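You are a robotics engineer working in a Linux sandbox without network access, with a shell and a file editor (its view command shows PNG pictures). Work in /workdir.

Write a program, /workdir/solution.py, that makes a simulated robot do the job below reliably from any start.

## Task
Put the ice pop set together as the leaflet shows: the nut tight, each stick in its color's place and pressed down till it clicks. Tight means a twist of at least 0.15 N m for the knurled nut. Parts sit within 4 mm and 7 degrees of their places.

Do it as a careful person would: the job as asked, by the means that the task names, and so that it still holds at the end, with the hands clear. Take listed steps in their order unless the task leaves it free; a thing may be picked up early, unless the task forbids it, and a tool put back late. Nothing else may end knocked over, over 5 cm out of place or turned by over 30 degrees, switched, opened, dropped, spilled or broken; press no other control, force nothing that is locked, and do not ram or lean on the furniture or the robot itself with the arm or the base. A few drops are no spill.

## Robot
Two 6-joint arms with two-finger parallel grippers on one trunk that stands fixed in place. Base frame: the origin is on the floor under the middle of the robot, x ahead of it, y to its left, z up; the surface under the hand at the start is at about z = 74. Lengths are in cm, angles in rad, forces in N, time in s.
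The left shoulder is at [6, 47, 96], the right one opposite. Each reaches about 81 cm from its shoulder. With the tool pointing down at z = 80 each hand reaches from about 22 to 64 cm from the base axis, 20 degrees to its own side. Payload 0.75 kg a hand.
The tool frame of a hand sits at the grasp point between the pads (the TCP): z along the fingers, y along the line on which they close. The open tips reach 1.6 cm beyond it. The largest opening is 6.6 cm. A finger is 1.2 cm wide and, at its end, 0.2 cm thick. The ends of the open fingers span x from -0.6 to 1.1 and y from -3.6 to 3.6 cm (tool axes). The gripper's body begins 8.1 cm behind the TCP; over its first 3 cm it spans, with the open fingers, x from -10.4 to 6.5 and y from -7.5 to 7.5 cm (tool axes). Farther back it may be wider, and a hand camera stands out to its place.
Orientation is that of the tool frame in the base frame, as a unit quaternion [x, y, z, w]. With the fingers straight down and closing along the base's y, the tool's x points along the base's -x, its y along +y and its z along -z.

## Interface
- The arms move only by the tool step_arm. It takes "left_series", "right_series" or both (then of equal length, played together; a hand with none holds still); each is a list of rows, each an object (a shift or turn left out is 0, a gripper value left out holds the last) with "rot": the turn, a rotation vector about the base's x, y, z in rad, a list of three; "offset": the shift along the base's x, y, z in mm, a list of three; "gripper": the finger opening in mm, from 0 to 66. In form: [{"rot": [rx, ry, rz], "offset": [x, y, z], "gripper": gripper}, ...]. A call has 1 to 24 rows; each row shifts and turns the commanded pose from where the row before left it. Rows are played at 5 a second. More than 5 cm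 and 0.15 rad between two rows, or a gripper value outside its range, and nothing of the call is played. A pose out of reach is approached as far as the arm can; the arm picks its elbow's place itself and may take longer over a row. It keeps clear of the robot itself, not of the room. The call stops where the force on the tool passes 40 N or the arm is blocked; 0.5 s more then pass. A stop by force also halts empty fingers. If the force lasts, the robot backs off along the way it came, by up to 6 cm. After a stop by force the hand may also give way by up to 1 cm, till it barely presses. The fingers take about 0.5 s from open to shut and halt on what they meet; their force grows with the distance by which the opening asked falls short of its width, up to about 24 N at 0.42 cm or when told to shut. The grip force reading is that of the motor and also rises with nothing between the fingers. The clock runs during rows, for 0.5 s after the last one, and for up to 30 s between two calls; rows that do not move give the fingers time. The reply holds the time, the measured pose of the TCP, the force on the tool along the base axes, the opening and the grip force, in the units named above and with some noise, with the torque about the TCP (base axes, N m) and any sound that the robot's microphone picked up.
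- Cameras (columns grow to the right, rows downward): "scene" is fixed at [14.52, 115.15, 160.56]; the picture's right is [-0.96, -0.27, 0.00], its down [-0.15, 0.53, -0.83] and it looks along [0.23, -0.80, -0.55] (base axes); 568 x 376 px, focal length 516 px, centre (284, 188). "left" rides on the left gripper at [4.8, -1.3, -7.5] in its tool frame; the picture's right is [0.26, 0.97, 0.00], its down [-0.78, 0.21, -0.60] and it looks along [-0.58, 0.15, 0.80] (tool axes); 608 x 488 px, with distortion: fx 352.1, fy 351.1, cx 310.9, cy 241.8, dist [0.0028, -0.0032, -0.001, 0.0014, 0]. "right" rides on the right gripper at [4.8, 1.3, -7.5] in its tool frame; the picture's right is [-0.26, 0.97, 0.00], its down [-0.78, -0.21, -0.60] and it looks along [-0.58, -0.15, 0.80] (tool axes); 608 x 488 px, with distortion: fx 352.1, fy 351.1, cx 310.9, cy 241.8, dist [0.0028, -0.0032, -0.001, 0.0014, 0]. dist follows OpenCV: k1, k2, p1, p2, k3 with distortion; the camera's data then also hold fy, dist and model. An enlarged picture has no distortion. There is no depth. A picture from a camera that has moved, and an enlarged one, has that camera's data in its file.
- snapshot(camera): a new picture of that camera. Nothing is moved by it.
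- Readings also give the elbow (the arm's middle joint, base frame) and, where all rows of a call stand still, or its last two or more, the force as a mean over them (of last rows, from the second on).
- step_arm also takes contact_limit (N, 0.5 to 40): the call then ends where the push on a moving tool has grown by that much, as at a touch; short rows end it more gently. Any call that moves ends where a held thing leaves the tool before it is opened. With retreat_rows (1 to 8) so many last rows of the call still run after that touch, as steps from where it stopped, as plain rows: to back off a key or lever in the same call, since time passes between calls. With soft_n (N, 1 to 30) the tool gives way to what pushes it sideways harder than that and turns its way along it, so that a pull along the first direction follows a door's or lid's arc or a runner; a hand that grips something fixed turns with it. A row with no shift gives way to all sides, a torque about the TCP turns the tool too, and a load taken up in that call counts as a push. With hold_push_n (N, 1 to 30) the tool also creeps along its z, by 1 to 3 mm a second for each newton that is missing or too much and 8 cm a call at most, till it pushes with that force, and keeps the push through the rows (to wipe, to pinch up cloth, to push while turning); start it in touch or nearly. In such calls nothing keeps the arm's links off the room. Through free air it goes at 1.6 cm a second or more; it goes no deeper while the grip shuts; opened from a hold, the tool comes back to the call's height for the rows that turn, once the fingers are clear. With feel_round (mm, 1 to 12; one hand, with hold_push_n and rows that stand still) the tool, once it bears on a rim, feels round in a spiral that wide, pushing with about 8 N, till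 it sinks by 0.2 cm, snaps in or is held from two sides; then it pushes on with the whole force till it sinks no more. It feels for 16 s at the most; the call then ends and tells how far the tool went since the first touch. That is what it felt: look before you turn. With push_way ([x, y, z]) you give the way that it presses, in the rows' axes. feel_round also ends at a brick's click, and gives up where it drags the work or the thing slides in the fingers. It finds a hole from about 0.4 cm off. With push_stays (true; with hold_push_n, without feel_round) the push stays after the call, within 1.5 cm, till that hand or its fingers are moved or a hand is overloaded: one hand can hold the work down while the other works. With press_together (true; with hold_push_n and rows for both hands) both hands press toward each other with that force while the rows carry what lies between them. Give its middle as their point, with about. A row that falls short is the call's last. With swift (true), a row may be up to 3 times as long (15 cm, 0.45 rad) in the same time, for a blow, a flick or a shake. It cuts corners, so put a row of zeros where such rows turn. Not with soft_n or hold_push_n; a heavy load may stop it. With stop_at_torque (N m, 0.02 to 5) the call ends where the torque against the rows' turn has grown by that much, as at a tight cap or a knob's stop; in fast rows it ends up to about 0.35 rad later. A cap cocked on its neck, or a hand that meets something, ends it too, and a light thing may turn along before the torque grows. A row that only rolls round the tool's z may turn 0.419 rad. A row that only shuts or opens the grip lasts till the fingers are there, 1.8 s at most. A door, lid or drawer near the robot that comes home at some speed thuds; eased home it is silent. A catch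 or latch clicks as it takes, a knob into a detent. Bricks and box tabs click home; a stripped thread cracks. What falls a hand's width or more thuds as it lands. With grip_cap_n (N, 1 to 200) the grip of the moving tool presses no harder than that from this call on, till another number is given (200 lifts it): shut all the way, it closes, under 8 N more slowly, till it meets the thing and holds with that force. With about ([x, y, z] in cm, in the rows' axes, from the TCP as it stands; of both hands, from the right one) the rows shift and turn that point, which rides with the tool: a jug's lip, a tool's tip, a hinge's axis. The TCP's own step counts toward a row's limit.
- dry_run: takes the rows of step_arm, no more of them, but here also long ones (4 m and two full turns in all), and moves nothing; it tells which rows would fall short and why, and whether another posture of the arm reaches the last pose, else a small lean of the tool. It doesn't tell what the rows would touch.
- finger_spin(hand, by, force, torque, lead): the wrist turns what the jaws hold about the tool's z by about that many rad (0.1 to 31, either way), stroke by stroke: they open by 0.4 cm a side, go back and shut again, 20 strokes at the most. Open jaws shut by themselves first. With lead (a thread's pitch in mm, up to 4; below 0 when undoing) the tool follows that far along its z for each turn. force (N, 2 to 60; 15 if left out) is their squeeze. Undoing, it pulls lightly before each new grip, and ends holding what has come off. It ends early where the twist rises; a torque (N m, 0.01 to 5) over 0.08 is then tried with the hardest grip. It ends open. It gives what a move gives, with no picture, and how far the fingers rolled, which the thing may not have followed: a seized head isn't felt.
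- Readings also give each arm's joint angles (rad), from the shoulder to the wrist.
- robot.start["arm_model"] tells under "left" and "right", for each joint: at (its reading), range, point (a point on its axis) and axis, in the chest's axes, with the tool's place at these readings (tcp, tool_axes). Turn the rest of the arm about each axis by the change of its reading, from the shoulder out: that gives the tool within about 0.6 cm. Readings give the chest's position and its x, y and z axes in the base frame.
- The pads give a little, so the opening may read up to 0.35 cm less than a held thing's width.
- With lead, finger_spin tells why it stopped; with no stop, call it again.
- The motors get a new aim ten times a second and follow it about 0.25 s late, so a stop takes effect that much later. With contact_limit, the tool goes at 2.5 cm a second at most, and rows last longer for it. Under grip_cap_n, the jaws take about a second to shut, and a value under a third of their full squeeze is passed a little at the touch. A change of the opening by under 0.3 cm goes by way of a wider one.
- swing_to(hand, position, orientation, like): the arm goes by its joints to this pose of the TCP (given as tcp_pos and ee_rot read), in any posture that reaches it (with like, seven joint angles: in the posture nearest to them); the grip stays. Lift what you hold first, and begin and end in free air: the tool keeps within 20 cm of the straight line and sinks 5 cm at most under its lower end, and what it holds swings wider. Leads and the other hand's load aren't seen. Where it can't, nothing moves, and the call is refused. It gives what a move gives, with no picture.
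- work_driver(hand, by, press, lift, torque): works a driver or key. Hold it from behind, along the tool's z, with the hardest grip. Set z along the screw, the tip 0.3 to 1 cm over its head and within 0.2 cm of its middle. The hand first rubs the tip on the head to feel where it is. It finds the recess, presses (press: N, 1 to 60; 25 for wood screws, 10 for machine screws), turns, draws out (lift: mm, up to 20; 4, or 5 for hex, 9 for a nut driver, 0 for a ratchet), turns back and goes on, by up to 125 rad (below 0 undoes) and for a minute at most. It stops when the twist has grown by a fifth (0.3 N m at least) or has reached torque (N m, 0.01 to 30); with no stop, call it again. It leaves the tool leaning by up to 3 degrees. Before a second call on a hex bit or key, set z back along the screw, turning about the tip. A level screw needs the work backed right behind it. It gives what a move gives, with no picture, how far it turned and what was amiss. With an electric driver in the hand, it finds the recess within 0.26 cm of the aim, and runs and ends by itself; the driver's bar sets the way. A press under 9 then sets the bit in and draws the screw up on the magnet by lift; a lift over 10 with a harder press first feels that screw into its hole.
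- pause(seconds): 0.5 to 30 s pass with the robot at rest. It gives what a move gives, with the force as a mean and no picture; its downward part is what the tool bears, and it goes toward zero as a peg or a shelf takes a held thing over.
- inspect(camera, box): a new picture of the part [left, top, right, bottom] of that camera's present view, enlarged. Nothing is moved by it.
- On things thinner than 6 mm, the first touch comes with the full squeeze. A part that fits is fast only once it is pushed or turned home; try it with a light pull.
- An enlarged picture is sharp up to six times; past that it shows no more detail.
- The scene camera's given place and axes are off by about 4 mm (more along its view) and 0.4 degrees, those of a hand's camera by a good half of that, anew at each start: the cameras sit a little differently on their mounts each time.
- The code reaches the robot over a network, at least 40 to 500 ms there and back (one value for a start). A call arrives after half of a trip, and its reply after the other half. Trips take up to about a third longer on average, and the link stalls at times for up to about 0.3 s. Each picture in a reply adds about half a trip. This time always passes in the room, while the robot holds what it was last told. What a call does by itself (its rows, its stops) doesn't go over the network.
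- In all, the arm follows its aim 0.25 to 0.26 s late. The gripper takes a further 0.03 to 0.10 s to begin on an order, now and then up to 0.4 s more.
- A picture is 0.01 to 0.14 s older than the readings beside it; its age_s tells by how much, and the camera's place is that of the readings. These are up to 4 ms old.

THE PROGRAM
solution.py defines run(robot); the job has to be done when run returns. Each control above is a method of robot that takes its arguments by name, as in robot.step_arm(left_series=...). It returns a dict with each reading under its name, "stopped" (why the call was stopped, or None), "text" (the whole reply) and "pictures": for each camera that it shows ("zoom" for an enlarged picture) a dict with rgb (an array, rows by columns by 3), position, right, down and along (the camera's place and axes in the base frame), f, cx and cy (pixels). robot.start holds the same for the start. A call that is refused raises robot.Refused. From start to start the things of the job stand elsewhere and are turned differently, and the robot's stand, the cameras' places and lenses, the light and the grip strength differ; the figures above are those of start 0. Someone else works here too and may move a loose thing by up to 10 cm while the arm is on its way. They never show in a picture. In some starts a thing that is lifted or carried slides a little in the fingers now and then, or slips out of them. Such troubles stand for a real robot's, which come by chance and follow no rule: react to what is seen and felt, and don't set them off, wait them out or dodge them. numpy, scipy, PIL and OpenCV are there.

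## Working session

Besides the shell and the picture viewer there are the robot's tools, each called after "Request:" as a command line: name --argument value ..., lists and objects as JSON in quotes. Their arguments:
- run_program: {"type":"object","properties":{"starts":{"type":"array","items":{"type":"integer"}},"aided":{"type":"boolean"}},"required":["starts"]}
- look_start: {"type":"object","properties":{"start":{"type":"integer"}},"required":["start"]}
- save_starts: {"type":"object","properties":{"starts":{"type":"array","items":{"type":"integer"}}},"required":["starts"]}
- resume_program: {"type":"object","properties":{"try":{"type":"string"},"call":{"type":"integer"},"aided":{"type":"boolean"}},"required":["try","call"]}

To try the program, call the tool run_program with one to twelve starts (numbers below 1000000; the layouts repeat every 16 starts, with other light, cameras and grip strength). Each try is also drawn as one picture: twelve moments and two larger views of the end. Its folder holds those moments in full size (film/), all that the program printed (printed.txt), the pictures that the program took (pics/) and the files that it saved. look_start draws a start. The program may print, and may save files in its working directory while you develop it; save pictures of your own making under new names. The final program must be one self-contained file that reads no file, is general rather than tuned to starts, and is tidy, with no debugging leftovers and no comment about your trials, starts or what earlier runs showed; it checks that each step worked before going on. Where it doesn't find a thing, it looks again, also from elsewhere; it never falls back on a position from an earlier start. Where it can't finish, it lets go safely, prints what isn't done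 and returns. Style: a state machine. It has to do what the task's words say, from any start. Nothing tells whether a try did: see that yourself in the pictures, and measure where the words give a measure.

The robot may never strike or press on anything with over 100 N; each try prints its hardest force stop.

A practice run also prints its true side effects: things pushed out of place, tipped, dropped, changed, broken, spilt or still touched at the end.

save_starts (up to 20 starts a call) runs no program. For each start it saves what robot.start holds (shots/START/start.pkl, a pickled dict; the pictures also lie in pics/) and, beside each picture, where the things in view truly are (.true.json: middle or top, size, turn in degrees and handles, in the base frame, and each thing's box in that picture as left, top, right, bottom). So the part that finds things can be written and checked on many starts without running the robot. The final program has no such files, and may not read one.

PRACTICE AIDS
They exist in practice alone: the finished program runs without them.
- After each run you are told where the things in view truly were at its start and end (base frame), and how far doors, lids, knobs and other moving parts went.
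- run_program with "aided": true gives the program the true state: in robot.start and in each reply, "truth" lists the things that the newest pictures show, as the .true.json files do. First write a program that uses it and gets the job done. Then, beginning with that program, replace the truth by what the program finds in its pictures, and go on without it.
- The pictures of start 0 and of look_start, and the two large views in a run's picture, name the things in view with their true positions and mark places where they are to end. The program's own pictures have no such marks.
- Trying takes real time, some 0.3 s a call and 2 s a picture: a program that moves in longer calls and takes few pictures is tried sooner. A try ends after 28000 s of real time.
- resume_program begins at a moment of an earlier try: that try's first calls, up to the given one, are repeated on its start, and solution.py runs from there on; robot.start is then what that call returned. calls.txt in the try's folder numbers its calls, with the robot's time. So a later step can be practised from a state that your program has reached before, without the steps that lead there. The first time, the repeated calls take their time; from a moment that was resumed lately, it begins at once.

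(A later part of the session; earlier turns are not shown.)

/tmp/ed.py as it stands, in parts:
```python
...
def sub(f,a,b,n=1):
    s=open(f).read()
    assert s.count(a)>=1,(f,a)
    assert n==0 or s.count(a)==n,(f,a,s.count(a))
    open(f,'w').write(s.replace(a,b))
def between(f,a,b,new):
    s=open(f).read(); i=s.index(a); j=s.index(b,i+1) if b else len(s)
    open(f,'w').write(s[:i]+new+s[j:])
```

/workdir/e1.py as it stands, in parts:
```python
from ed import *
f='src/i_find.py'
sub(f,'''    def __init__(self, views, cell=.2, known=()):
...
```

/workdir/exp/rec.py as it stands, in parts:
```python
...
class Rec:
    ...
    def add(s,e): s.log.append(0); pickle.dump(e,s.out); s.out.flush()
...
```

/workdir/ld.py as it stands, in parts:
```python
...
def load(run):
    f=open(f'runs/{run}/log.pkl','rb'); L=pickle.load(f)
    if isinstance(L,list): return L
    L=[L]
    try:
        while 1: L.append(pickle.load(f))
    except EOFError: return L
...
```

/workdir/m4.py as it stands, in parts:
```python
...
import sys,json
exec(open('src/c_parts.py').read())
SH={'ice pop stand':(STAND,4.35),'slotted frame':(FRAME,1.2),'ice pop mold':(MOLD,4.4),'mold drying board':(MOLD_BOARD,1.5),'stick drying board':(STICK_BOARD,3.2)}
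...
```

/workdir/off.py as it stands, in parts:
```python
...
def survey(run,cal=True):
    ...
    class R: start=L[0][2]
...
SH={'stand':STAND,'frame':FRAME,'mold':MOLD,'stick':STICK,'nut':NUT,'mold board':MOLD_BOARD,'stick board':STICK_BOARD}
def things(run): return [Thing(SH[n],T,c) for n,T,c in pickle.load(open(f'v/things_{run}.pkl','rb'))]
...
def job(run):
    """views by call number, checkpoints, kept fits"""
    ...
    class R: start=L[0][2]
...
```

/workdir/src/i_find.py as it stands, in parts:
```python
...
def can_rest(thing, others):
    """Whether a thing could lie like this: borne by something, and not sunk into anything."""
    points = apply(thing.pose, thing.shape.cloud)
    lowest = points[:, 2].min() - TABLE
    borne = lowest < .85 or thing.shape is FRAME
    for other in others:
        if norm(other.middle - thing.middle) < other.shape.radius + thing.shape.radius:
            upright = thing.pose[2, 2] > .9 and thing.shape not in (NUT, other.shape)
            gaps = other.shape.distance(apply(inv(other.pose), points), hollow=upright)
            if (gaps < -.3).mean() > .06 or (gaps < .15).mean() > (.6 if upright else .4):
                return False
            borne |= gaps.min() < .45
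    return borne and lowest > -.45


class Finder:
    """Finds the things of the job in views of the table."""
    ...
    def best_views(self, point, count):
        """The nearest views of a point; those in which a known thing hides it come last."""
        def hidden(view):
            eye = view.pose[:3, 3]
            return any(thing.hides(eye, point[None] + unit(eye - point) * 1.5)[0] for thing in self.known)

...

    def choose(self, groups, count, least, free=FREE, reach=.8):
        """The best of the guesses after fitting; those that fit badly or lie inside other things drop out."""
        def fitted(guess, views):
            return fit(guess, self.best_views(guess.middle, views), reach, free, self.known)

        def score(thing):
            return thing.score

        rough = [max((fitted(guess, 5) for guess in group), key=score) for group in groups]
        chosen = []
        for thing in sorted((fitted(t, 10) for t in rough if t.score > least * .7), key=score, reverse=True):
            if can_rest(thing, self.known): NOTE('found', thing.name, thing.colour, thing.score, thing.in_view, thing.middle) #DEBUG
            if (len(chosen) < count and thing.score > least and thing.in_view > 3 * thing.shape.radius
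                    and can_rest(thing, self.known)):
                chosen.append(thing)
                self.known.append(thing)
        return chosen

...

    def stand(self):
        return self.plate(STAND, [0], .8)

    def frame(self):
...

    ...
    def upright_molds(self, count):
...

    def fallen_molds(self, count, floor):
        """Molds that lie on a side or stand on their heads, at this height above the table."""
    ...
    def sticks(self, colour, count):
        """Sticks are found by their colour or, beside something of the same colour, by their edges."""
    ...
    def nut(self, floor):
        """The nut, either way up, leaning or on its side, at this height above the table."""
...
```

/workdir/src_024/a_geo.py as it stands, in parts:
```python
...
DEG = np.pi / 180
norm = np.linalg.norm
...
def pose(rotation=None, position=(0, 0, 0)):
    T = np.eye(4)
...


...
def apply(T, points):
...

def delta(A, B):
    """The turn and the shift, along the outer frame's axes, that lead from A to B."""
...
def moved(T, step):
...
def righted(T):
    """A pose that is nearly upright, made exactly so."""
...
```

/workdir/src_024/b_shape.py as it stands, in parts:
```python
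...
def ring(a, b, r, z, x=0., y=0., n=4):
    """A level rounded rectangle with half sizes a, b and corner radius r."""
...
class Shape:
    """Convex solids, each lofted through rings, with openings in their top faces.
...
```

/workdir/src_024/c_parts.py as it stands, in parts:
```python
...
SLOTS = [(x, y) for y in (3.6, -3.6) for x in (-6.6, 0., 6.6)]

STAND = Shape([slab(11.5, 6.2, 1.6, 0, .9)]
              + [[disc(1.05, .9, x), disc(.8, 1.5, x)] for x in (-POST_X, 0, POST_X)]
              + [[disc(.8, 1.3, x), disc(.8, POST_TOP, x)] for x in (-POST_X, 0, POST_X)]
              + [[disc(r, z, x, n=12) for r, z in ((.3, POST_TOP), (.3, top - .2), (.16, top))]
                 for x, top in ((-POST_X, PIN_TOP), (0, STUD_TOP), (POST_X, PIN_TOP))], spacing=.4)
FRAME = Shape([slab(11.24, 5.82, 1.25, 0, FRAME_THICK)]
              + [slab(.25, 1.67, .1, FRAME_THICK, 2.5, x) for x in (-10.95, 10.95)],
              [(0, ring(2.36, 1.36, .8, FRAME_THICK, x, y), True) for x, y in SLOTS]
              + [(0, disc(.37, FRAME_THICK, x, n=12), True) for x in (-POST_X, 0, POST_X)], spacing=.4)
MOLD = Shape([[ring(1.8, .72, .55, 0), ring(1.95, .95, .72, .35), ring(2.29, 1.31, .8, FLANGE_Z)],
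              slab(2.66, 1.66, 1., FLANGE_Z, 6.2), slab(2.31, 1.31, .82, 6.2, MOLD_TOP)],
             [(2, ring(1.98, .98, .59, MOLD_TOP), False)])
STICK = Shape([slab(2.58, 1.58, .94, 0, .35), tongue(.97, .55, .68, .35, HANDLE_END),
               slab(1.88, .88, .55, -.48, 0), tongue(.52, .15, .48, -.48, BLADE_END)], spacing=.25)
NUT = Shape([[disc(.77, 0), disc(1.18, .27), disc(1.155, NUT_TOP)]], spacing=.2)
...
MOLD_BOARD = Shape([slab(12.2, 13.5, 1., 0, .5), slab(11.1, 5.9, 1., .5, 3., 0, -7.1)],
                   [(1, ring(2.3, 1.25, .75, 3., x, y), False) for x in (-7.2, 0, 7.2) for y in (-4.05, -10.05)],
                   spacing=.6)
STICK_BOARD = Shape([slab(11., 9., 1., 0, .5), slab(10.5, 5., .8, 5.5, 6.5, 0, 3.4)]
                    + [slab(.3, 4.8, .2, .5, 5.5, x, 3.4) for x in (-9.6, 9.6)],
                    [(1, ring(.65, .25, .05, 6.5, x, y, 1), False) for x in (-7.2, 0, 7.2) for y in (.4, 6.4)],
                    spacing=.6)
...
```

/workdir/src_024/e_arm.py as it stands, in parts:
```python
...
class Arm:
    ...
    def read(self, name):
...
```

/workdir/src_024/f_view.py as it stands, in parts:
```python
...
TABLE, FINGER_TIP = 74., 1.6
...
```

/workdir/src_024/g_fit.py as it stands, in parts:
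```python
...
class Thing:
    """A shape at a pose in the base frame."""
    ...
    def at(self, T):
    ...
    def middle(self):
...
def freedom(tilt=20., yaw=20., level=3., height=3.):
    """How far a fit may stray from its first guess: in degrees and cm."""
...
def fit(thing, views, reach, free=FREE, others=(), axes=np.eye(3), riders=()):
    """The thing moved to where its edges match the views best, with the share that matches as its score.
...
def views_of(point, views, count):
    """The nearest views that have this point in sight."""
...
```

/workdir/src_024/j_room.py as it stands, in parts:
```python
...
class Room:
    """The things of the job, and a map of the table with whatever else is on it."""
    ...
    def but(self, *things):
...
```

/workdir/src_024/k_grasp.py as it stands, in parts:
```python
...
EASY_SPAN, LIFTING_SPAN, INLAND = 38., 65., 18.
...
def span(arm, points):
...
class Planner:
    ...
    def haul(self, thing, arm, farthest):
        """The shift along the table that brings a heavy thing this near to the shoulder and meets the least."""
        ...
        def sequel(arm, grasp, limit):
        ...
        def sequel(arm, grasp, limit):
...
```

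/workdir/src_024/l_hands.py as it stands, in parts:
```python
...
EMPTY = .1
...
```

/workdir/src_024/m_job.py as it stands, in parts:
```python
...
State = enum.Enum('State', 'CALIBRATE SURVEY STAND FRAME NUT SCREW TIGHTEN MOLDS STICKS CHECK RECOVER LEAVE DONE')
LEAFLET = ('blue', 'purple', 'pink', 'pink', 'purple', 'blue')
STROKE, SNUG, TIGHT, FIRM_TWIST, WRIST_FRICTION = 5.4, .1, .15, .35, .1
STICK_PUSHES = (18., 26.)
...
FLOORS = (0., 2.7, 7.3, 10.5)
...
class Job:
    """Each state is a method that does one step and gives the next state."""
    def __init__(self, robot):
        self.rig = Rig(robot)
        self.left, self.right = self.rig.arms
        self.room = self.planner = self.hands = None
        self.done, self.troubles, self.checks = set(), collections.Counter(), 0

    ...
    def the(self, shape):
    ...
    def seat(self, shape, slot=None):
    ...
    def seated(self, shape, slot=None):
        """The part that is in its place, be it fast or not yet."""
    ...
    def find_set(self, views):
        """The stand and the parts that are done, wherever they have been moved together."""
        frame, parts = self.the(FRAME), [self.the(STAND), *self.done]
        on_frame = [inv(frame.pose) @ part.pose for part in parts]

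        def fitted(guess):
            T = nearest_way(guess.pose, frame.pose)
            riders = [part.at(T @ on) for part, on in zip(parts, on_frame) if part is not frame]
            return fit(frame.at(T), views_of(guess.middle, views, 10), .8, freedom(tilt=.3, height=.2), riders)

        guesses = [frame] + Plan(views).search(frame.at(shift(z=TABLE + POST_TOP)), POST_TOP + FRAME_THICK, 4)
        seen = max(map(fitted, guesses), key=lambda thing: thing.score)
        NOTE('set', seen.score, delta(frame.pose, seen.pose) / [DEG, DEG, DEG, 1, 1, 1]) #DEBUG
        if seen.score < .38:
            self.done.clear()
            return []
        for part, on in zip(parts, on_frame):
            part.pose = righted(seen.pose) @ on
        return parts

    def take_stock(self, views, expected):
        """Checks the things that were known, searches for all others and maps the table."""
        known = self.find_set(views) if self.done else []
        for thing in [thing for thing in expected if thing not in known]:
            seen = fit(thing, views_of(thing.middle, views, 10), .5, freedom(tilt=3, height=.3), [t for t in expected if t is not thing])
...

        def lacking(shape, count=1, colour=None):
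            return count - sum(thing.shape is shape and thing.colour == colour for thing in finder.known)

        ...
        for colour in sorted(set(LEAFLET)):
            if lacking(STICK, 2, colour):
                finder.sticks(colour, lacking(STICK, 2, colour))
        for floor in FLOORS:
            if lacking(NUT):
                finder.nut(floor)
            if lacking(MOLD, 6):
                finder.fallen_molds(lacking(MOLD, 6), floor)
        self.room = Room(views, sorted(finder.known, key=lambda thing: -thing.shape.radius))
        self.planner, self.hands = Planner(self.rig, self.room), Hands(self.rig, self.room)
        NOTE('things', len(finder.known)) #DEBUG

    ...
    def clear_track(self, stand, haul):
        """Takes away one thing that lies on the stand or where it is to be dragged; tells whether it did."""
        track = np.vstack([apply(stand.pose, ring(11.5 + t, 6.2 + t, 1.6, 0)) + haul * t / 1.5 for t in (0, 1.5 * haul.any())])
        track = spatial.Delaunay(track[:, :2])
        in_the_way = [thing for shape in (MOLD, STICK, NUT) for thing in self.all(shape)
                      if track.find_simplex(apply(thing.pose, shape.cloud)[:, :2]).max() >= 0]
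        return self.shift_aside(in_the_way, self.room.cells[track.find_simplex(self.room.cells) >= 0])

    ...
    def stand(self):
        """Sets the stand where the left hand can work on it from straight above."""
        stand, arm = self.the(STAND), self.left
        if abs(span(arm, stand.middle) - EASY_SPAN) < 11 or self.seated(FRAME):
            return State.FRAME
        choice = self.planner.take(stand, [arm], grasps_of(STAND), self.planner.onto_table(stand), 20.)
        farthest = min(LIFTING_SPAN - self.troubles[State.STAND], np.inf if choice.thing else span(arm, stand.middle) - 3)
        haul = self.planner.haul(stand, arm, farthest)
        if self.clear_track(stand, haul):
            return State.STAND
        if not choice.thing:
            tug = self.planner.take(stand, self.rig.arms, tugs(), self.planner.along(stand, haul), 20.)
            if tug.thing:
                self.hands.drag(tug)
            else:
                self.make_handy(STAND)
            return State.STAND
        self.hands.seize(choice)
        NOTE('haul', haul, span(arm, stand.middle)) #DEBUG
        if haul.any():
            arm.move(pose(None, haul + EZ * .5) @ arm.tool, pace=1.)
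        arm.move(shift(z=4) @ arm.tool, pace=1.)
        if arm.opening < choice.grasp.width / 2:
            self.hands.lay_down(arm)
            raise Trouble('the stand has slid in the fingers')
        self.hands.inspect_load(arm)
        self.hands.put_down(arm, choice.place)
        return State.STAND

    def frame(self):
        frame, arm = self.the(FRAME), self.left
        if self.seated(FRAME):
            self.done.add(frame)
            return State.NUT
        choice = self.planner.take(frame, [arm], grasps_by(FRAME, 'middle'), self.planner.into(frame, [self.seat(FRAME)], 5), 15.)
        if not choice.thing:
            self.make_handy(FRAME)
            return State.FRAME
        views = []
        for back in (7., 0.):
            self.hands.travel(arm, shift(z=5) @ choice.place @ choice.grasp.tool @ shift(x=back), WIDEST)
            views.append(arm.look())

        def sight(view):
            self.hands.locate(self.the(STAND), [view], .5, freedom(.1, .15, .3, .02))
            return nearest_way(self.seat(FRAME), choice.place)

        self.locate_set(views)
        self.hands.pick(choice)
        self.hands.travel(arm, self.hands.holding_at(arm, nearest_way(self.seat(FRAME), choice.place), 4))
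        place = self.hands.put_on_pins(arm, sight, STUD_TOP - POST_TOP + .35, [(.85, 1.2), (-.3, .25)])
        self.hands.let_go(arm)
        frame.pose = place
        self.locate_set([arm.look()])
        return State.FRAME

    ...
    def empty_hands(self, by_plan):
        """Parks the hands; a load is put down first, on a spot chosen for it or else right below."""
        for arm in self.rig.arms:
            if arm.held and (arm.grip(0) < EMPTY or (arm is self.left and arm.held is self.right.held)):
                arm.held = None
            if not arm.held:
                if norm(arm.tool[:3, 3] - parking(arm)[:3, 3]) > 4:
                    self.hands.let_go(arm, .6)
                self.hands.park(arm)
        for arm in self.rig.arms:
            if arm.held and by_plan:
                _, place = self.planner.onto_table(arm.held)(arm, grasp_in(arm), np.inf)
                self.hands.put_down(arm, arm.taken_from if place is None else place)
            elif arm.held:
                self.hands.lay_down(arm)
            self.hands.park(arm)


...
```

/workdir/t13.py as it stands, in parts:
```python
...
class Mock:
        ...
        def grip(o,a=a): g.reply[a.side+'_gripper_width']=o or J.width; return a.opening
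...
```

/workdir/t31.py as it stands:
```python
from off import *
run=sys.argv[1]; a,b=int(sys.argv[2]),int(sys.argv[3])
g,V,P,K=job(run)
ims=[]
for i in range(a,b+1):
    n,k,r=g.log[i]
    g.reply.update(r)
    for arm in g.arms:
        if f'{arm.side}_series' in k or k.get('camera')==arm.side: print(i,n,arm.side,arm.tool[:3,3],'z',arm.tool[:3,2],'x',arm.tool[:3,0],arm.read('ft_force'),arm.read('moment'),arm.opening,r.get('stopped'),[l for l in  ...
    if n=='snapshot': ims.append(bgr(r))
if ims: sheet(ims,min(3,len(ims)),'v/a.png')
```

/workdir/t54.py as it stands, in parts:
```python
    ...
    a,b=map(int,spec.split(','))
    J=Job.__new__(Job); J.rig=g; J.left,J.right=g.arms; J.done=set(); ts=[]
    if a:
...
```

```bash
cd /workdir && export OMP_NUM_THREADS=1; python - <<'E'
from ed import *
sub('src/i_find.py',"return borne and lowest > -.45","return borne and lowest > -.045 * max(thing.shape.radius, 10)")
E
python t29.py 5 & python t31.py 025_start45 112 126 | cut -c1-200; wait
```

```text
112 snapshot left [ 33.45  63.66 102.01] z [-0.17 -0.1  -0.98] x [-0.83 -0.51  0.2 ] [2.8, 1.4, 0.4] [0.01, -0.01, -0.01] 6.61 None []
113 step_arm left [39.5  56.71 90.94] z [-0.38 -0.33 -0.86] x [-0.64 -0.58  0.51] [-4.4, -0.9, -3.7] [0.0, -0.13, 0.04] 1.54 None []
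114 step_arm left [39.43 69.49 83.62] z [-0.36 -0.36 -0.86] x [-0.6  -0.62  0.5 ] [-1.9, -0.7, 3.4] [0.07, -0.04, 0.0] 0.0 stopped in row 11 (left hand): the held thing left the tool; the commanded po
115 step_arm left [39.43 69.49 83.62] z [-0.36 -0.36 -0.86] x [-0.6  -0.62  0.5 ] [-2.6, -1.3, 2.0] [0.04, -0.06, 0.01] 0.0 None []
116 step_arm left [39.43 69.49 83.62] z [-0.36 -0.36 -0.86] x [-0.6  -0.62  0.5 ] [-0.7, -0.3, 0.2] [0.0, -0.07, -0.01] 0.58 None []
117 step_arm left [41.13 71.27 87.82] z [-0.35 -0.36 -0.86] x [-0.6  -0.62  0.5 ] [-4.5, -3.1, -1.0] [0.08, -0.11, 0.02] 0.58 None []
118 step_arm left [41.12 71.26 87.74] z [-0.36 -0.36 -0.86] x [-0.6  -0.62  0.51] [-1.6, -2.3, 0.5] [-0.02, 0.0, -0.04] 0.58 None []
120 step_arm left [ 33.19  63.74 101.93] z [-0.17 -0.1  -0.98] x [-0.84 -0.51  0.2 ] [3.5, 2.3, 0.6] [0.07, -0.09, -0.01] 6.59 None []
121 step_arm right [ 43.32 -43.84  91.86] z [-0.  0. -1.] x [-0.12 -0.99  0.  ] [-0.8, -0.4, -0.6] [0.01, -0.09, -0.02] 6.54 None []
122 step_arm right [ 43.25 -43.87  96.6 ] z [-0.01 -0.   -1.  ] x [-0.11 -0.99  0.  ] [-0.4, -0.3, -2.4] [-0.01, -0.11, 0.0] 6.54 None []
123 step_arm right [ 43.27 -43.87  96.66] z [-0.01 -0.   -1.  ] x [-0.11 -0.99  0.  ] [1.4, -0.5, -1.3] [0.03, 0.05, 0.04] 6.54 None []
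125 step_arm right [ 33.33 -63.66 101.89] z [-0.18  0.1  -0.98] x [-0.84  0.51  0.2 ] [-3.4, 2.2, -2.3] [-0.08, -0.06, 0.02] 6.54 None []
126 step_arm left [ 33.1   63.57 101.94] z [-0.17 -0.1  -0.98] x [-0.84 -0.51  0.2 ] [-2.4, -1.3, -0.3] [-0.03, 0.02, 0.0] 6.59 None []
5 17 40s [] 372
```

```bash
cd /workdir && export OMP_NUM_THREADS=1; grep -n "def moved" -A5 src/a_geo.py; cat > t58.py <<'E'
from off import *
rng=np.random.default_rng(0)
for s in map(int,sys.argv[1:]):
    run=f'01{int(s>7)}_start{s}'; g,V,T=survey(run); ts=things(run)
    for sh in (STAND,FRAME):
        t=[t for t in ts if t.shape is sh][0]; C=t.pose@pose(None,sh.middle); vs=views_of(t.middle,V,5)
        for reach in (1.6,3.2,5):
            t0=time.process_time(); n=120; ok=0; bad=0
            for k in range(n):
                G=moved(C,rng.normal(size=6)*[.2,.2,.35,4,4,1.5])@pose(None,-sh.middle)
                f=fit(t.at(G),views_of(apply(G,sh.middle),V,5),reach)
                if norm(f.middle-t.middle)<.5 and f.score>.5: ok+=1
                else: bad=max(bad,f.score)
            print(s,t.name,reach,ok,'/',n,'bad %.2f'%bad,'%.0f ms'%((time.process_time()-t0)/n*1000),flush=True)
E
timeout 550 python t58.py 2 > v/o1 & timeout 550 python t58.py 9 > v/o2; wait; cat v/o1 v/o2
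```

```text
62:def moved(T, step):
63-    return pose(rot(step[:3]) @ T[:3, :3], T[:3, 3] + step[3:])
64-
65-
66-def angle_between(a, b):
67-    return float(np.arccos(np.clip(unit(a) @ unit(b), -1, 1)))
2 stand 1.6 3 / 120 bad 0.38 71 ms
2 stand 3.2 25 / 120 bad 0.35 96 ms
2 stand 5 37 / 120 bad 0.38 124 ms
2 frame 1.6 2 / 120 bad 0.42 79 ms
2 frame 3.2 9 / 120 bad 0.53 111 ms
2 frame 5 18 / 120 bad 0.53 145 ms
9 stand 1.6 4 / 120 bad 0.44 69 ms
9 stand 3.2 20 / 120 bad 0.49 95 ms
9 stand 5 35 / 120 bad 0.48 120 ms
9 frame 1.6 2 / 120 bad 0.25 80 ms
9 frame 3.2 9 / 120 bad 0.47 110 ms
9 frame 5 18 / 120 bad 0.46 144 ms
```

```bash
cd /workdir && export OMP_NUM_THREADS=1; cat > e1.py <<'E'
from ed import *
f='src/i_find.py'
sub(f,'''        def fitted(guess, views):
            return fit(guess, self.best_views(guess.middle, views), reach, free, self.known)
''','''        def fitted(guess, views, within):
            return fit(guess, self.best_views(guess.middle, views), within, free, self.known)
''')
sub(f,"fitted(guess, 5) for","fitted(guess, 5, reach) for")
sub(f,"fitted(t, 10) for t","fitted(t, 10, .8) for t")
sub(f,'''    def stand(self):''','''    def strayed(self, thing):
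        """A thing that may lean or lie in any way, somewhere below or around its last known place."""
        shape, chance = thing.shape, np.random.default_rng(0)
        centre = pose(thing.pose[:3, :3], [*thing.middle[:2], TABLE + shape.half.min() + 2])
        spread = [.3, .3, .4, 5, 5, 2] if shape.radius > 10 else [2, 2, 2, 5, 5, 1.5]
        guesses = [[thing.at(moved(centre, step * spread) @ pose(None, -shape.middle))]
                   for step in chance.normal(size=(int(3000 / max(shape.radius, 3)), 6))]
        self.choose(guesses, 1, .55, reach=shape.radius / 2.5)

    def stand(self):''')
f='src/m_job.py'
sub(f,"self.done, self.troubles, self.checks = set(), collections.Counter(), 0","self.done, self.missing, self.troubles, self.checks = set(), [], collections.Counter(), 0")
between(f,"        def lacking(shape, count=1","        self.room = Room(views, sorted",'''        def lacking(shape, colour=None):
            return COUNTS.get(shape, 1) - sum(thing.shape is shape and thing.colour == colour for thing in finder.known)

        def search_around(*shapes):
            for thing in self.missing:
                if thing.shape in shapes and lacking(thing.shape, thing.colour):
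                    finder.strayed(thing)

        self.missing += [thing for thing in expected if thing not in known]
        if lacking(STAND):
            finder.stand()
        if lacking(FRAME):
            finder.frame()
        search_around(STAND, FRAME)
        if lacking(MOLD):
            finder.upright_molds(lacking(MOLD))
        for board in (MOLD_BOARD, STICK_BOARD):
            if lacking(board):
                finder.board(board)
        Room(views, finder.known)
        for colour in sorted(set(LEAFLET)):
            if lacking(STICK, colour):
                finder.sticks(colour, lacking(STICK, colour))
        for floor in FLOORS:
            if lacking(NUT):
                finder.nut(floor)
            if lacking(MOLD):
                finder.fallen_molds(lacking(MOLD), floor)
        search_around(MOLD, STICK, NUT)
        self.missing = [thing for thing in self.missing if lacking(thing.shape, thing.colour)]
''')
sub(f,"STROKE, SNUG,","COUNTS = {MOLD: len(LEAFLET), STICK: LEAFLET.count(LEAFLET[0])}\nSTROKE, SNUG,")
sub(f,'''            if arm.held and (arm.grip(0) < EMPTY or (arm is self.left and arm.held is self.right.held)):
                arm.held = None
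''','''            if arm.held and (arm.grip(0) < EMPTY or (arm is self.left and arm.held is self.right.held)):
                arm.held.pose, arm.held = arm.tool @ arm.in_hand, None
''')
sub(f,'''        if abs(span(arm, stand.middle) - EASY_SPAN) < 11 or self.seated(FRAME):
            return State.FRAME
''','''        if self.seated(FRAME):
            return State.FRAME
        if abs(span(arm, stand.middle) - EASY_SPAN) < 11 and apply(stand.pose, STAND_OUTLINE)[:, 2].max() < TABLE + .5:
            return State.STAND if self.clear_track(stand, np.zeros(3)) else State.FRAME
''')
sub('src/c_parts.py',"\nSTAND = Shape(","\nSTAND_OUTLINE = ring(11.5, 6.2, 1.6, 0)\nSTAND = Shape(")
sub(f,'''        track = np.vstack([apply(stand.pose, ring(11.5 + t, 6.2 + t, 1.6, 0)) + haul * t / 1.5 for t in (0, 1.5 * haul.any())])
        track = spatial.Delaunay(track[:, :2])
''','''        widened = STAND_OUTLINE + 1.5 * haul.any() * np.sign(STAND_OUTLINE)
        track = spatial.Delaunay(np.vstack([apply(stand.pose, STAND_OUTLINE), apply(stand.pose, widened) + haul])[:, :2])
''')
E
python e1.py; sed -i 's/J.done=set()/J.done=set(); J.missing=[]/' t29.py t54.py t28.py; grep -n "done" t13.py t53.py | cut -c1-160; cat > t59.py <<'E'
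# strayed(): the world is tilted about the thing so that it seems to lean
import off; from off import *
rng=np.random.default_rng(1); off.can_rest0=off.can_rest
for s in map(int,sys.argv[1:]):
    run=f'01{int(s>7)}_start{s}'; g,V,T=survey(run); ts=things(run)
    for sh in (STAND,FRAME,MOLD,STICK,NUT):
        t=min([t for t in ts if t.shape is sh],key=lambda t:t.pose[2,2]); C=t.pose@pose(None,sh.middle)
        G=moved(C,rng.normal(size=6)*([.2,.2,.3,4,4,0] if sh.radius>10 else [1,1,1,4,4,0]))@pose(None,-sh.middle)
        F=Finder(V,[u for u in ts if u is not t and (sh.radius<10 or u.shape in (STAND,FRAME))]); n=len(F.known); t0=time.process_time(); F.strayed(t.at(G))
        f=F.known[-1] if len(F.known)>n else None
        print(s,t.name,'off %.0fcm %.0fdeg'%(norm(delta(t.pose,G)[3:]),norm(delta(t.pose,G)[:3])/DEG),f and '%.2f err %.2f %.3f'%(f.score,norm(f.middle-t.middle),f.pose[:3,2]@t.pose[:3,2]),'%.0fs'%(time.process_time()-t0),flush=True)
E
timeout 570 python t59.py 3 7 > v/o1 & timeout 570 python t59.py 9 12 > v/o2; wait; cat v/o1 v/o2; python - <<'E'
import pickle,glob,numpy as np
from off import *
m=[]
for f in sorted(glob.glob('runs/02[0245]_*/points.pkl')):
    P,_=pickle.load(open(f,'rb'))
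    m.append(max(apply(T,STAND_OUTLINE)[:,2].max()-TABLE for p in P.values() for n,T,c in p['things'] if n=='stand'))
print(np.sort(m).round(2))
E
```

```text
t13.py:45:    J.screw=lambda: (J.done.add(J.the(NUT)),setattr(J.the(NUT),'pose',J.seat(NUT)),State.MOLDS)[2]; J.check=lambda: (print('   ok'),State.DONE)[1]; J.
3 stand off 7cm 12deg 0.62 err 0.10 1.000 32s
3 frame off 1cm 11deg 0.87 err 0.01 1.000 41s
3 mold off 5cm 51deg 0.69 err 0.10 1.000 47s
3 stick off 5cm 47deg 0.84 err 0.02 1.000 42s
3 nut off 3cm 170deg 0.80 err 0.15 -0.981 24s
7 stand off 10cm 28deg 0.75 err 0.10 1.000 31s
7 frame off 5cm 20deg 0.89 err 0.01 1.000 41s
7 mold off 2cm 55deg None 33s
7 stick off 5cm 64deg 0.64 err 0.01 1.000 37s
7 nut off 4cm 95deg 0.84 err 0.05 1.000 27s
9 stand off 7cm 12deg 0.71 err 0.10 1.000 33s
9 frame off 1cm 11deg 0.82 err 0.02 1.000 40s
9 mold off 3cm 51deg 0.67 err 0.10 0.999 37s
9 stick off 5cm 47deg 0.71 err 0.01 1.000 38s
9 nut off 3cm 170deg 0.84 err 0.18 -0.992 33s
12 stand off 10cm 28deg 0.68 err 0.10 1.000 31s
12 frame off 5cm 20deg 0.87 err 0.01 1.000 39s
12 mold off 1cm 55deg 0.64 err 0.10 1.000 35s
12 stick off 5cm 64deg 0.71 err 0.01 1.000 36s
12 nut off 4cm 95deg 0.71 err 0.06 1.000 27s
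[0.08 0.09 0.1  0.1  0.1  0.1  0.11 0.11 0.12 0.13 0.13 0.14 0.15 0.16 0.17 0.17 0.18 0.19 0.19 0.2  0.23 0.23 0.23 0.23 0.24 0.25 0.25 0.27 0.29 0.36 2.89 3.85 5.  ]
```

```bash
cd /workdir && export OMP_NUM_THREADS=1; python - <<'E'
from ed import *
f='src/m_job.py'
sub(f,"search_around(MOLD, STICK, NUT)","search_around(MOLD, STICK)")
sub(f,"< TABLE + .5:\n            return State.STAND if","< TABLE + .6:\n            return State.STAND if")
sub('src/i_find.py',"int(3000 / max(shape.radius, 3))","int(3000 / shape.radius)")
E
cat > t60.py <<'E'
from off import *
for run in sys.argv[1:]:
    g,V,P,K=job(run); ks=sorted(P)
    for a,b in zip(ks,ks[1:]):
        if P[a]['state']!='SURVEY' or not any(P[b]['done']): continue
        J=Job.__new__(Job); J.rig=g; J.left,J.right=g.arms
        ts=[Thing(SH[n],T.copy(),c) for n,T,c in P[b]['things']]; R=J.room=Room.__new__(Room); R.things=ts
        vs=[V[i] for i in V.calls if a<=i<=b]; out=[]
        for sh in (MOLD,STICK):
          for k in range(6):
            t=J.seated(sh,k); m=t or Thing(sh,J.seat(sh,k),LEAFLET[k] if sh is STICK else None)
            f=fit(m,views_of(m.middle,vs,10),.5,freedom(1,1,.2,.2),R.but(m))
            out.append('%s%s%.2f'%(m.name[0],'-' if not t else 'c' if sh is MOLD and J.seated(STICK,k) else '+',f.score))
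        print(run,b,*out,flush=True)
E
python t60.py 024_start37 024_start38 024_start33 020_start24 020_start16 > v/o1 & python t60.py 025_start42 025_start43 022_start30 022_start22 020_start20 > v/o2; wait; cat v/o1 v/o2
```

```text
024_start37 812 mc0.60 mc0.61 mc0.55 mc0.56 mc0.48 m+0.65 s+0.77 s+0.74 s+0.76 s+0.68 s+0.75 s-0.00
024_start38 608 m+0.69 m+0.70 m+0.67 mc0.58 mc0.52 m+0.69 s-0.00 s-0.00 s-0.00 s+0.67 s+0.75 s-0.00
024_start38 756 mc0.55 m+0.72 m+0.65 mc0.53 mc0.52 m+0.66 s+0.81 s-0.00 s-0.00 s+0.65 s+0.76 s-0.00
024_start33 466 m-0.23 m-0.26 m+0.66 m-0.21 m-0.24 m+0.71 s-0.00 s-0.00 s-0.00 s-0.00 s-0.00 s-0.00
020_start24 528 m+0.57 m+0.53 m+0.57 m+0.53 m-0.25 m+0.58 s-0.00 s-0.00 s-0.00 s-0.00 s-0.00 s-0.00
020_start16 822 mc0.59 m+0.69 mc0.62 mc0.63 mc0.49 mc0.56 s+0.90 s-0.00 s+0.78 s+0.71 s+0.82 s+0.88
025_start42 679 m+0.60 mc0.52 mc0.61 mc0.58 mc0.48 mc0.59 s-0.00 s+0.74 s+0.67 s+0.76 s+0.76 s+0.80
025_start43 236 m-0.22 m-0.29 m-0.32 m-0.29 m-0.30 m-0.26 s-0.00 s-0.00 s-0.00 s-0.00 s-0.00 s-0.00
025_start43 318 m-0.30 m-0.30 m-0.29 m-0.28 m-0.27 m-0.25 s-0.00 s-0.00 s-0.00 s-0.00 s-0.00 s-0.00
025_start43 400 m-0.28 m-0.26 m-0.26 m-0.29 m-0.24 m-0.24 s-0.00 s-0.00 s-0.00 s-0.00 s-0.00 s-0.00
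025_start43 482 m-0.28 m-0.30 m-0.25 m-0.29 m-0.27 m-0.28 s-0.00 s-0.00 s-0.00 s-0.00 s-0.00 s-0.00
022_start30 509 m+0.69 m-0.28 m+0.65 m+0.70 m+0.67 m+0.64 s-0.00 s-0.00 s-0.00 s-0.00 s-0.00 s-0.00
022_start30 606 m+0.68 m-0.22 m+0.66 m+0.69 m+0.70 m+0.67 s-0.00 s-0.00 s-0.00 s-0.00 s-0.00 s-0.00
022_start30 700 m+0.68 m-0.27 m+0.62 m+0.70 m+0.68 m+0.63 s-0.00 s-0.00 s-0.00 s-0.00 s-0.00 s-0.00
022_start30 796 m+0.67 m-0.32 m+0.64 m+0.69 m+0.66 m+0.64 s-0.00 s-0.00 s-0.00 s-0.00 s-0.00 s-0.00
022_start22 635 mc0.57 m+0.71 m+0.72 mc0.60 mc0.47 m+0.69 s+0.84 s-0.00 s-0.00 s+0.64 s+0.80 s-0.00
020_start20 743 mc0.59 mc0.47 mc0.53 mc0.58 mc0.50 m+0.61 s+0.81 s+0.72 s+0.78 s+0.67 s+0.72 s-0.00
020_start20 876 mc0.61 mc0.50 mc0.52 mc0.51 mc0.48 m+0.67 s+0.78 s+0.74 s+0.77 s+0.64 s+0.74 s-0.00
```

```bash
cd /workdir && export OMP_NUM_THREADS=1; python - <<'E'
from ed import *
f='src/m_job.py'
sub(f,'''            part.pose = righted(seen.pose) @ on
        return parts
''','''            part.pose = righted(seen.pose) @ on
        for slot in range(len(SLOTS)):
            top = self.seated(STICK, slot) or self.seated(MOLD, slot)
            if top in self.done and fit(top, views_of(top.middle, views, 10), .5, freedom(1, 1, .2, .2), self.room.but(top)).score < .38:
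                self.done.remove(top)
        return [self.the(STAND), *self.done]
''')
E
python t54.py 024_start38 526,608 & python t54.py 025_start42 597,679; wait; cat src/a_geo.py | head -30; python - <<'E'
import re,glob,ast,collections
s=''.join(l for f in sorted(glob.glob('/workdir/src/*.py')) for l in open(f) if not l.rstrip().endswith('#DEBUG'))
open('/tmp/final.py','w').write(s)
t=ast.parse(s); words=collections.Counter(re.findall(r'\w+',s))
for n in ast.walk(t):
    if isinstance(n,(ast.FunctionDef,ast.ClassDef)) and words[n.name]<2 and words[n.name.upper()]==0: print('unused def',n.name)
    if isinstance(n,ast.Name) and isinstance(n.ctx,ast.Store) and words[n.id]<2: print('unused',n.id)
    if isinstance(n,ast.Attribute) and isinstance(n.ctx,ast.Store) and words[n.attr]<2: print('unused attr',n.attr)
    if isinstance(n,ast.FunctionDef):
        used={x.id for x in ast.walk(n) if isinstance(x,ast.Name) and isinstance(x.ctx,ast.Load)}
        for a in n.args.args:
            if a.arg not in used and a.arg!='self': print('unused arg',n.name,a.arg)
        for x in ast.walk(n):
            if isinstance(x,ast.Name) and isinstance(x.ctx,ast.Store) and x.id not in used and x.id!='_': print('unused local',n.name,x.id)
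print(len(s.splitlines()), collections.Counter(min(len(l)//10*10,140) for l in s.splitlines() if len(l)>=120))
print([w for w in ('NOTE','DBG','dbg','CHECKPOINT','open','pickle','time') if words[w]])
E
```

```text
025_start42 597 679 17 -> 17 8s []
024_start38 526 608 17 -> 17 9s []
"""Puts the ice pop set together: stand, frame, nut, molds, sticks.

Lengths are in cm, angles in rad and poses are 4x4 matrices in the base frame.
"""
import collections
import enum
import functools
import itertools

import cv2
import numpy as np
from scipy import ndimage, sparse, spatial

# ---------------------------------------------------------------- geometry

EX, EY, EZ = np.eye(3)
DEG = np.pi / 180
norm = np.linalg.norm


def unit(v):
    return np.asarray(v, float) / max(norm(v), 1e-12)


def rot(vector):
    return cv2.Rodrigues(np.asarray(vector, float))[0]


def rotvec(matrix):
    return cv2.Rodrigues(np.ascontiguousarray(matrix[:3, :3]))[0].ravel()
unused def wrap
unused def from_quaternion
unused arg sequel limit
unused attr on_top
2429 Counter({120: 44, 130: 10})
[]
```

```bash
cd /workdir; sed -n 30,90p src/a_geo.py | grep -v '^$'; cat src/j_room.py | grep -v '^$'
```

```text
    return cv2.Rodrigues(np.ascontiguousarray(matrix[:3, :3]))[0].ravel()
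def pose(rotation=None, position=(0, 0, 0)):
    T = np.eye(4)
    if rotation is not None:
        T[:3, :3] = rotation
    T[:3, 3] = position
    return T
def shift(x=0., y=0., z=0.):
    return pose(None, (x, y, z))
def turn(vector):
    return pose(rot(vector))
def inv(T):
    return pose(T[:3, :3].T, -T[:3, :3].T @ T[:3, 3])
def apply(T, points):
    return np.asarray(points, float) @ T[:3, :3].T + T[:3, 3]
def delta(A, B):
    """The turn and the shift, along the outer frame's axes, that lead from A to B."""
    return np.r_[rotvec(B[:3, :3] @ A[:3, :3].T), B[:3, 3] - A[:3, 3]]
def moved(T, step):
    return pose(rot(step[:3]) @ T[:3, :3], T[:3, 3] + step[3:])
def angle_between(a, b):
    return float(np.arccos(np.clip(unit(a) @ unit(b), -1, 1)))
def heading(v):
    return float(np.arctan2(v[1], v[0]))
def level(x, y, z, yaw):
    return pose(rot(EZ * yaw), (x, y, z))
def righted(T):
    """A pose that is nearly upright, made exactly so."""
    return level(*T[:3, 3], heading(T[:3, 0])) if T[2, 2] > .99 else T
def wrap(angle, period=2 * np.pi):
    return (angle + period / 2) % period - period / 2
# ---------------------------------------------------------------- free room
# The rail, the motor, the bracket, the camera and the wrist: least and most x, half width in y, least and most z.
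HAND_BOXES = ((-2.2, 1.7, 7.5, -9.4, -6.8), (-4.2, 1.5, 2.5, -13., -8.3), (-11.8, -4.2, 2.4, -13.5, -9.2),
              (3.5, 6.4, 2.3, -9., -6.8), (-3.5, 3.5, 3.5, -23., -13.))
FINGER_EDGE = 1.1
# The x and z of the upper front edge of the robot's trunk.
TRUNK_CORNER = (18., 86.)
@functools.cache
def hand_points(opening):
    """Points on the hand in its tool frame, and how much room each of them wants."""
    points = [[(FINGER_EDGE, side * (opening / 2 + .2), z) for side in (1, -1) for z in (0., .5, 1.)]]
    for tip, root in finger_solids(opening)[:2]:
        for t in np.linspace(0, 1, 12) ** 1.5:
            corners = tip + (root - tip) * t
            points += [corners, (corners + np.roll(corners, 1, 0)) / 2][:1 + (t > .2)]
    for x0, x1, y, z0, z1 in HAND_BOXES:
        grid = np.stack(np.meshgrid(*[np.linspace(a, b, int((b - a) / 2.6) + 2) for a, b in ((x0, x1), (-y, y), (z0, z1))]), -1)
        skin = np.ones(grid.shape[:3], bool)
        skin[1:-1, 1:-1, :-1] = False
        points.append(grid[skin])
    points = np.vstack(points)
    return points, np.minimum(.1 + .09 * (FINGER_TIP - points[:, 2]), 1.2)
def swept(poses, opening):
    """Points on the hand at all these poses, and how much room each of them wants."""
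    points, wanted = hand_points(round(opening, 1))
    return np.vstack([apply(T, points) for T in poses]), np.tile(wanted, len(poses))
def risk(gap):
    """The cost of passing something with this much room to spare."""
    return 2 * max(.5 - gap, 0) ** 2 + 12 * min(gap, 0) ** 2
def middle_value(values):
    """The median along the first axis of those values that are known."""
    values = np.sort(values, axis=0)
    count = np.isfinite(values).sum(0, keepdims=True)
    return sum(np.take_along_axis(values, k, 0)[0] for k in (count // 2, (count - 1) // 2)) / 2
class Room:
    """The things of the job, and a map of the table with whatever else is on it."""
    AREA, CELL = np.array([[14., -70.], [94., 104.]]), .5
    def __init__(self, views, things):
        self.things = things
        plan = Plan(views, self.AREA, self.CELL)
        self.cells = np.stack(np.meshgrid(*map(np.arange, plan.size), indexing='ij'), -1) * self.CELL + self.AREA[0]
        layers = []
        for view in views:
            flat, clear = plan.lay(view, np.log(view.smooth + 4), TABLE)
            layers.append(np.where(clear[..., None], flat, np.nan).transpose(1, 0, 2))
        layers, casts = np.array(layers), np.zeros((len(views), 1, 1, 3), np.float32)
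        for _ in range(8):
            colours = middle_value(layers - casts)
            casts[:, 0, 0] = [middle_value((layer - colours)[::2, ::2].reshape(-1, 3)) for layer in layers]
            casts = np.nan_to_num(casts)
        gray = middle_value(colours[self.footprint([t for t in things if t.shape.radius > 10])])
        for arm in {view.arm for view in views}:
            own = gray + np.median([cast[0, 0] for cast, view in zip(casts, views) if view.arm is arm], axis=0)
            arm.gray = own[[0, 2]] - own[1]
        red, blue = (colours[..., k] - colours[..., 1] - gray[k] + gray[1] for k in (0, 2))
        light = np.exp(colours[..., 1])
        self.dbg = red, blue, light, colours #DEBUG
        vivid, hue = np.hypot(red, blue), np.arctan2(blue, red) / DEG
        wood = (vivid > .15) & (hue > HUES['wood'][0]) & (hue < HUES['wood'][1])
        usual = np.median(light[wood])
        plain = (wood & (light > .72 * usual) & (light < 1.4 * usual)) | ((vivid < .2) & (light < 1.02 * usual) & (light > .5 * usual))
        covered = ndimage.binary_dilation(self.footprint(things), iterations=5)
        self.front = np.percentile(self.cells[ndimage.binary_opening(plain & wood, iterations=3), 0], .5)
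        other = ~(plain | covered) & (self.cells[..., 0] > self.front + 2)
        other = ndimage.binary_opening(np.pad(other, 8, 'edge'), np.ones((3, 3)))
        other = ndimage.binary_closing(other, np.ones((9, 9)))[8:-8, 8:-8]
        self.bare = ~other & ((self.cells > [self.front, WORKSPACE[0, 1] + 12]) & (self.cells < WORKSPACE[1] - 6)).all(2)
        pale = ndimage.uniform_filter(((vivid < .2) & (light > 1.1 * usual)) * 1., 11) > .3
        checked = ndimage.uniform_filter(((np.abs(hue + 15) < 25) & (vivid > .15) & (light > .8 * usual)) * 1., 17) > .15
        tallest = np.where(checked, 1., np.where(pale | np.isnan(light), 27., 8.))
        self.height = np.minimum(2.5 * self.CELL * ndimage.distance_transform_edt(other), tallest)
        levels = np.arange(0, 32, self.CELL, dtype=np.float32)
        aside = np.dstack([cv2.distanceTransform(np.uint8(self.height <= z), cv2.DIST_L2, 0) * self.CELL for z in levels])
        gaps = np.dstack([np.hypot(aside[..., :k + 1].clip(0, 99), levels[k::-1]).min(2) for k in range(len(levels))])
        self.gaps = gaps - .2 - (gaps == 0)
    def footprint(self, things):
        covered = np.zeros(self.cells.shape[:2], np.uint8)
        for thing in things:
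            for corners in thing.shape.corners:
                cells = np.round((apply(thing.pose, corners)[:, :2] - self.AREA[0]) / self.CELL).astype(np.int32)
                cv2.fillConvexPoly(covered, cv2.convexHull(cells[:, ::-1].copy()), 1)
        return covered > 0
    def look_up(self, grid, points):
        cells = np.round((points - [*self.AREA[0], TABLE]) / self.CELL).astype(int)[..., :grid.ndim]
        return grid[tuple(np.moveaxis(np.clip(cells, 0, np.array(grid.shape) - 1), -1, 0))]
    def but(self, *things):
        return [thing for thing in self.things if thing not in things]
    def elbow_room(self, thing):
        """For each cell of the table, how far it is from the table's edge and from everything but this thing."""
        return ndimage.distance_transform_edt(self.bare & ~self.footprint(self.but(thing))) * self.CELL
    def distances(self, points, things):
        """How far points are from these things, from whatever else is on the table and from the robot's trunk."""
        gaps = np.minimum(self.look_up(self.gaps, points), (points[:, [0, 2]] - TRUNK_CORNER).max(1))
        for thing in things:
            local = apply(inv(thing.pose), points)
            near = (np.abs(local - thing.shape.middle) < thing.shape.half + 2.5).all(1)
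            if near.any():
                gaps[near] = np.minimum(gaps[near], thing.shape.distance(local[near], hollow=True))
        return gaps
    def hand_gap(self, poses, opening, things):
        """The least room that the hand has beyond what it wants; a graze counts for more, and a clash rules the poses out."""
        points, wanted = swept(poses, opening)
        gaps = np.minimum(self.distances(points, things), points[:, 2] - TABLE)
        graze = np.maximum(wanted / 4 - .15 - gaps, 0)
        return np.where(gaps > -.13, gaps - wanted - 2 * graze, -np.inf).min()
```

```bash
cd /workdir && grep -n "on_top" src/*.py; grep -n -B1 -A6 "def from_quaternion" src/*.py; grep -n "def sequel" -A3 src/k_grasp.py | head -5; python -c "import pycodestyle" ; python -c "import pyflakes"; grep -n '.\{121,\}' src/*.py | grep -v '#DEBUG' | cut -d: -f1,2 | tr '\n' ' '
```

```text
src/b_shape.py:47:        self.on_top = np.maximum(self.face_a[:, 2], self.face_b[:, 2]) > .99
src/d_kin.py-5-
src/d_kin.py:6:def from_quaternion(q):
src/d_kin.py-7-    q = unit(q)
src/d_kin.py-8-    return rot(unit(q[:3]) * 2 * np.arctan2(norm(q[:3]), q[3]))
src/d_kin.py-9-
src/d_kin.py-10-
src/d_kin.py-11-class Linkage:
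src/d_kin.py-12-    """One arm's geometry. Joint angles count as on the right arm; the left arm's readings are mirrored."""
195:        def sequel(arm, grasp, limit):
196-            place = pose(None, way) @ thing.pose
197-            poses = [pose(None, way * t) @ thing.pose @ grasp.tool for t in (.33, .67, 1)]
198-            return effort(arm, poses[-1]) + risk(self.room.hand_gap(poses, grasp.opening, self.room.but(thing))), place
--
src/e_arm.py:149 src/g_fit.py:120 src/g_fit.py:121 src/h_calib.py:13 src/i_find.py:207 src/i_find.py:217 src/i_find.py:223 src/i_find.py:230 src/i_find.py:237 src/i_find.py:252 src/j_room.py:20 src/j_room.py:73 src/j_room.py:79 src/j_room.py:81 src/j_room.py:85 src/j_room.py:119 src/k_grasp.py:42 src/k_grasp.py:79 src/k_grasp.py:89 src/k_grasp.py:146 src/k_grasp.py:191 src/k_grasp.py:219 src/k_grasp.py:231 src/k_grasp.py:250 src/k_grasp.py:277 src/l_hands.py:5 src/l_hands.py:8 src/l_hands.py:42 src/l_hands.py:47 src/l_hands.py:55 src/l_hands.py:80 src/l_hands.py:93 src/l_hands.py:114 src/l_hands.py:180 src/l_hands.py:270 src/m_job.py:75 src/m_job.py:134 src/m_job.py:142 src/m_job.py:186 src/m_job.py:188 src/m_job.py:194 src/m_job.py:204 src/m_job.py:226 src/m_job.py:227 src/m_job.py:245 src/m_job.py:273 src/m_job.py:302 src/m_job.py:432 src/m_job.py:511 Traceback (most recent call last):
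  File "<string>", line 1, in <module>
    import pycodestyle
ModuleNotFoundError: No module named 'pycodestyle'
Traceback (most recent call last):
  File "<string>", line 1, in <module>
    import pyflakes
ModuleNotFoundError: No module named 'pyflakes'
```

```bash
cd /workdir && cat > wrapl.py <<'E'
# wraps lines over 120 columns inside their brackets; checks that the AST stays the same
import glob,ast,tokenize,io
for f in sorted(glob.glob('src/*.py')):
    s0=s=open(f).read(); skip=set()
    while True:
        L=s.split('\n'); long=[i for i,l in enumerate(L) if len(l)>120 and not l.endswith('#DEBUG') and l not in skip]
        if not long: break
        i=long[0]; stack=[]; cands=[]; prev=None
        for t in tokenize.generate_tokens(io.StringIO(s).readline):
            if t.start[0]==i+1 and stack and prev.end[0]==i+1:
                w={'for':0,'if':0,'else':1,'or':1,'and':1,'|':2,'&':2}.get(t.string, 2 if prev.string==',' else 3 if t.string in '+@' and t.string and prev.end[1]<t.start[1] else None)
                if w is not None and t.start[1]<=121 and stack[-1]+len(L[i])-t.start[1]<=120 and t.type!=tokenize.NL: cands.append((len(stack)*4+w,-t.start[1],stack[-1]))
            if t.type==tokenize.OP and t.string in '([{': stack.append(t.end[1])
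            if t.type==tokenize.OP and t.string in ')]}': stack.pop()
            prev=t
        if not cands: skip.add(L[i]); print('BY HAND',f,L[i]); continue
        _,c,ind=min(cands); L[i:i+1]=[L[i][:-c].rstrip(),' '*ind+L[i][-c:]]; s='\n'.join(L)
        if ind>62: print('UGLY',f,'\n'+L[i]+'\n'+L[i+1])
    assert ast.dump(ast.parse(s))==ast.dump(ast.parse(s0)); open(f,'w').write(s)
E
python - <<'E'
from ed import *
s=open('src/d_kin.py').read(); i=s.index('def from_quaternion'); j=s.index('class Linkage'); q=s[i:j]
between('src/d_kin.py','def from_quaternion','class Linkage','')
s=open('src/a_geo.py').read(); w=s[s.index('def wrap'):]
sub('src/a_geo.py','\n\n'+w.rstrip('\n')+'\n','')
open('off.py','a').write('\n'+q+w)
sub('src/b_shape.py',"        self.on_top = np.maximum(self.face_a[:, 2], self.face_b[:, 2]) > .99\n","")
sub('src/k_grasp.py',"        def sequel(arm, grasp, limit):\n            place = pose(None, way)","        def sequel(arm, grasp, _):\n            place = pose(None, way)")
E
python wrapl.py
```

```text
UGLY src/i_find.py 
                if seen.score > nut.score + .06 and abs(seen.pose[:3, 2] @ nut.pose[:3, 2]) < .97 and can_rest(seen,
                                                                                                               others):
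UGLY src/j_room.py 
        plain = (wood & (light > .72 * usual) & (light < 1.4 * usual)) | ((vivid < .2) & (light < 1.02 * usual)
                                                                          & (light > .5 * usual))
BY HAND src/j_room.py         """The least room that the hand has beyond what it wants; a graze counts for more, and a clash rules the poses out."""
UGLY src/k_grasp.py 
            wishes = (np.maximum(np.abs(reach - 43) - 9, 0) / 3) ** 2 + .01 * norm((spots - thing.middle)[:, :2],
                                                                                   axis=1)
UGLY src/l_hands.py 
                if arm.reaches(*way, slack=LEAST_SLACK) and self.room.distances(points,
                                                                                self.room.but(arm.held)).min() > 1.5:
BY HAND src/l_hands.py         """Corrects the place of a thing that rests where it was seen before; it may have turned by one of these angles."""
BY HAND src/l_hands.py         """Brings the load to a clear height over its place, on its way down; gives the step that trims what it is off."""
UGLY src/m_job.py 
        track = spatial.Delaunay(np.vstack([apply(stand.pose, STAND_OUTLINE), apply(stand.pose, widened) + haul])[:,
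                                                                                                                  :2])
```

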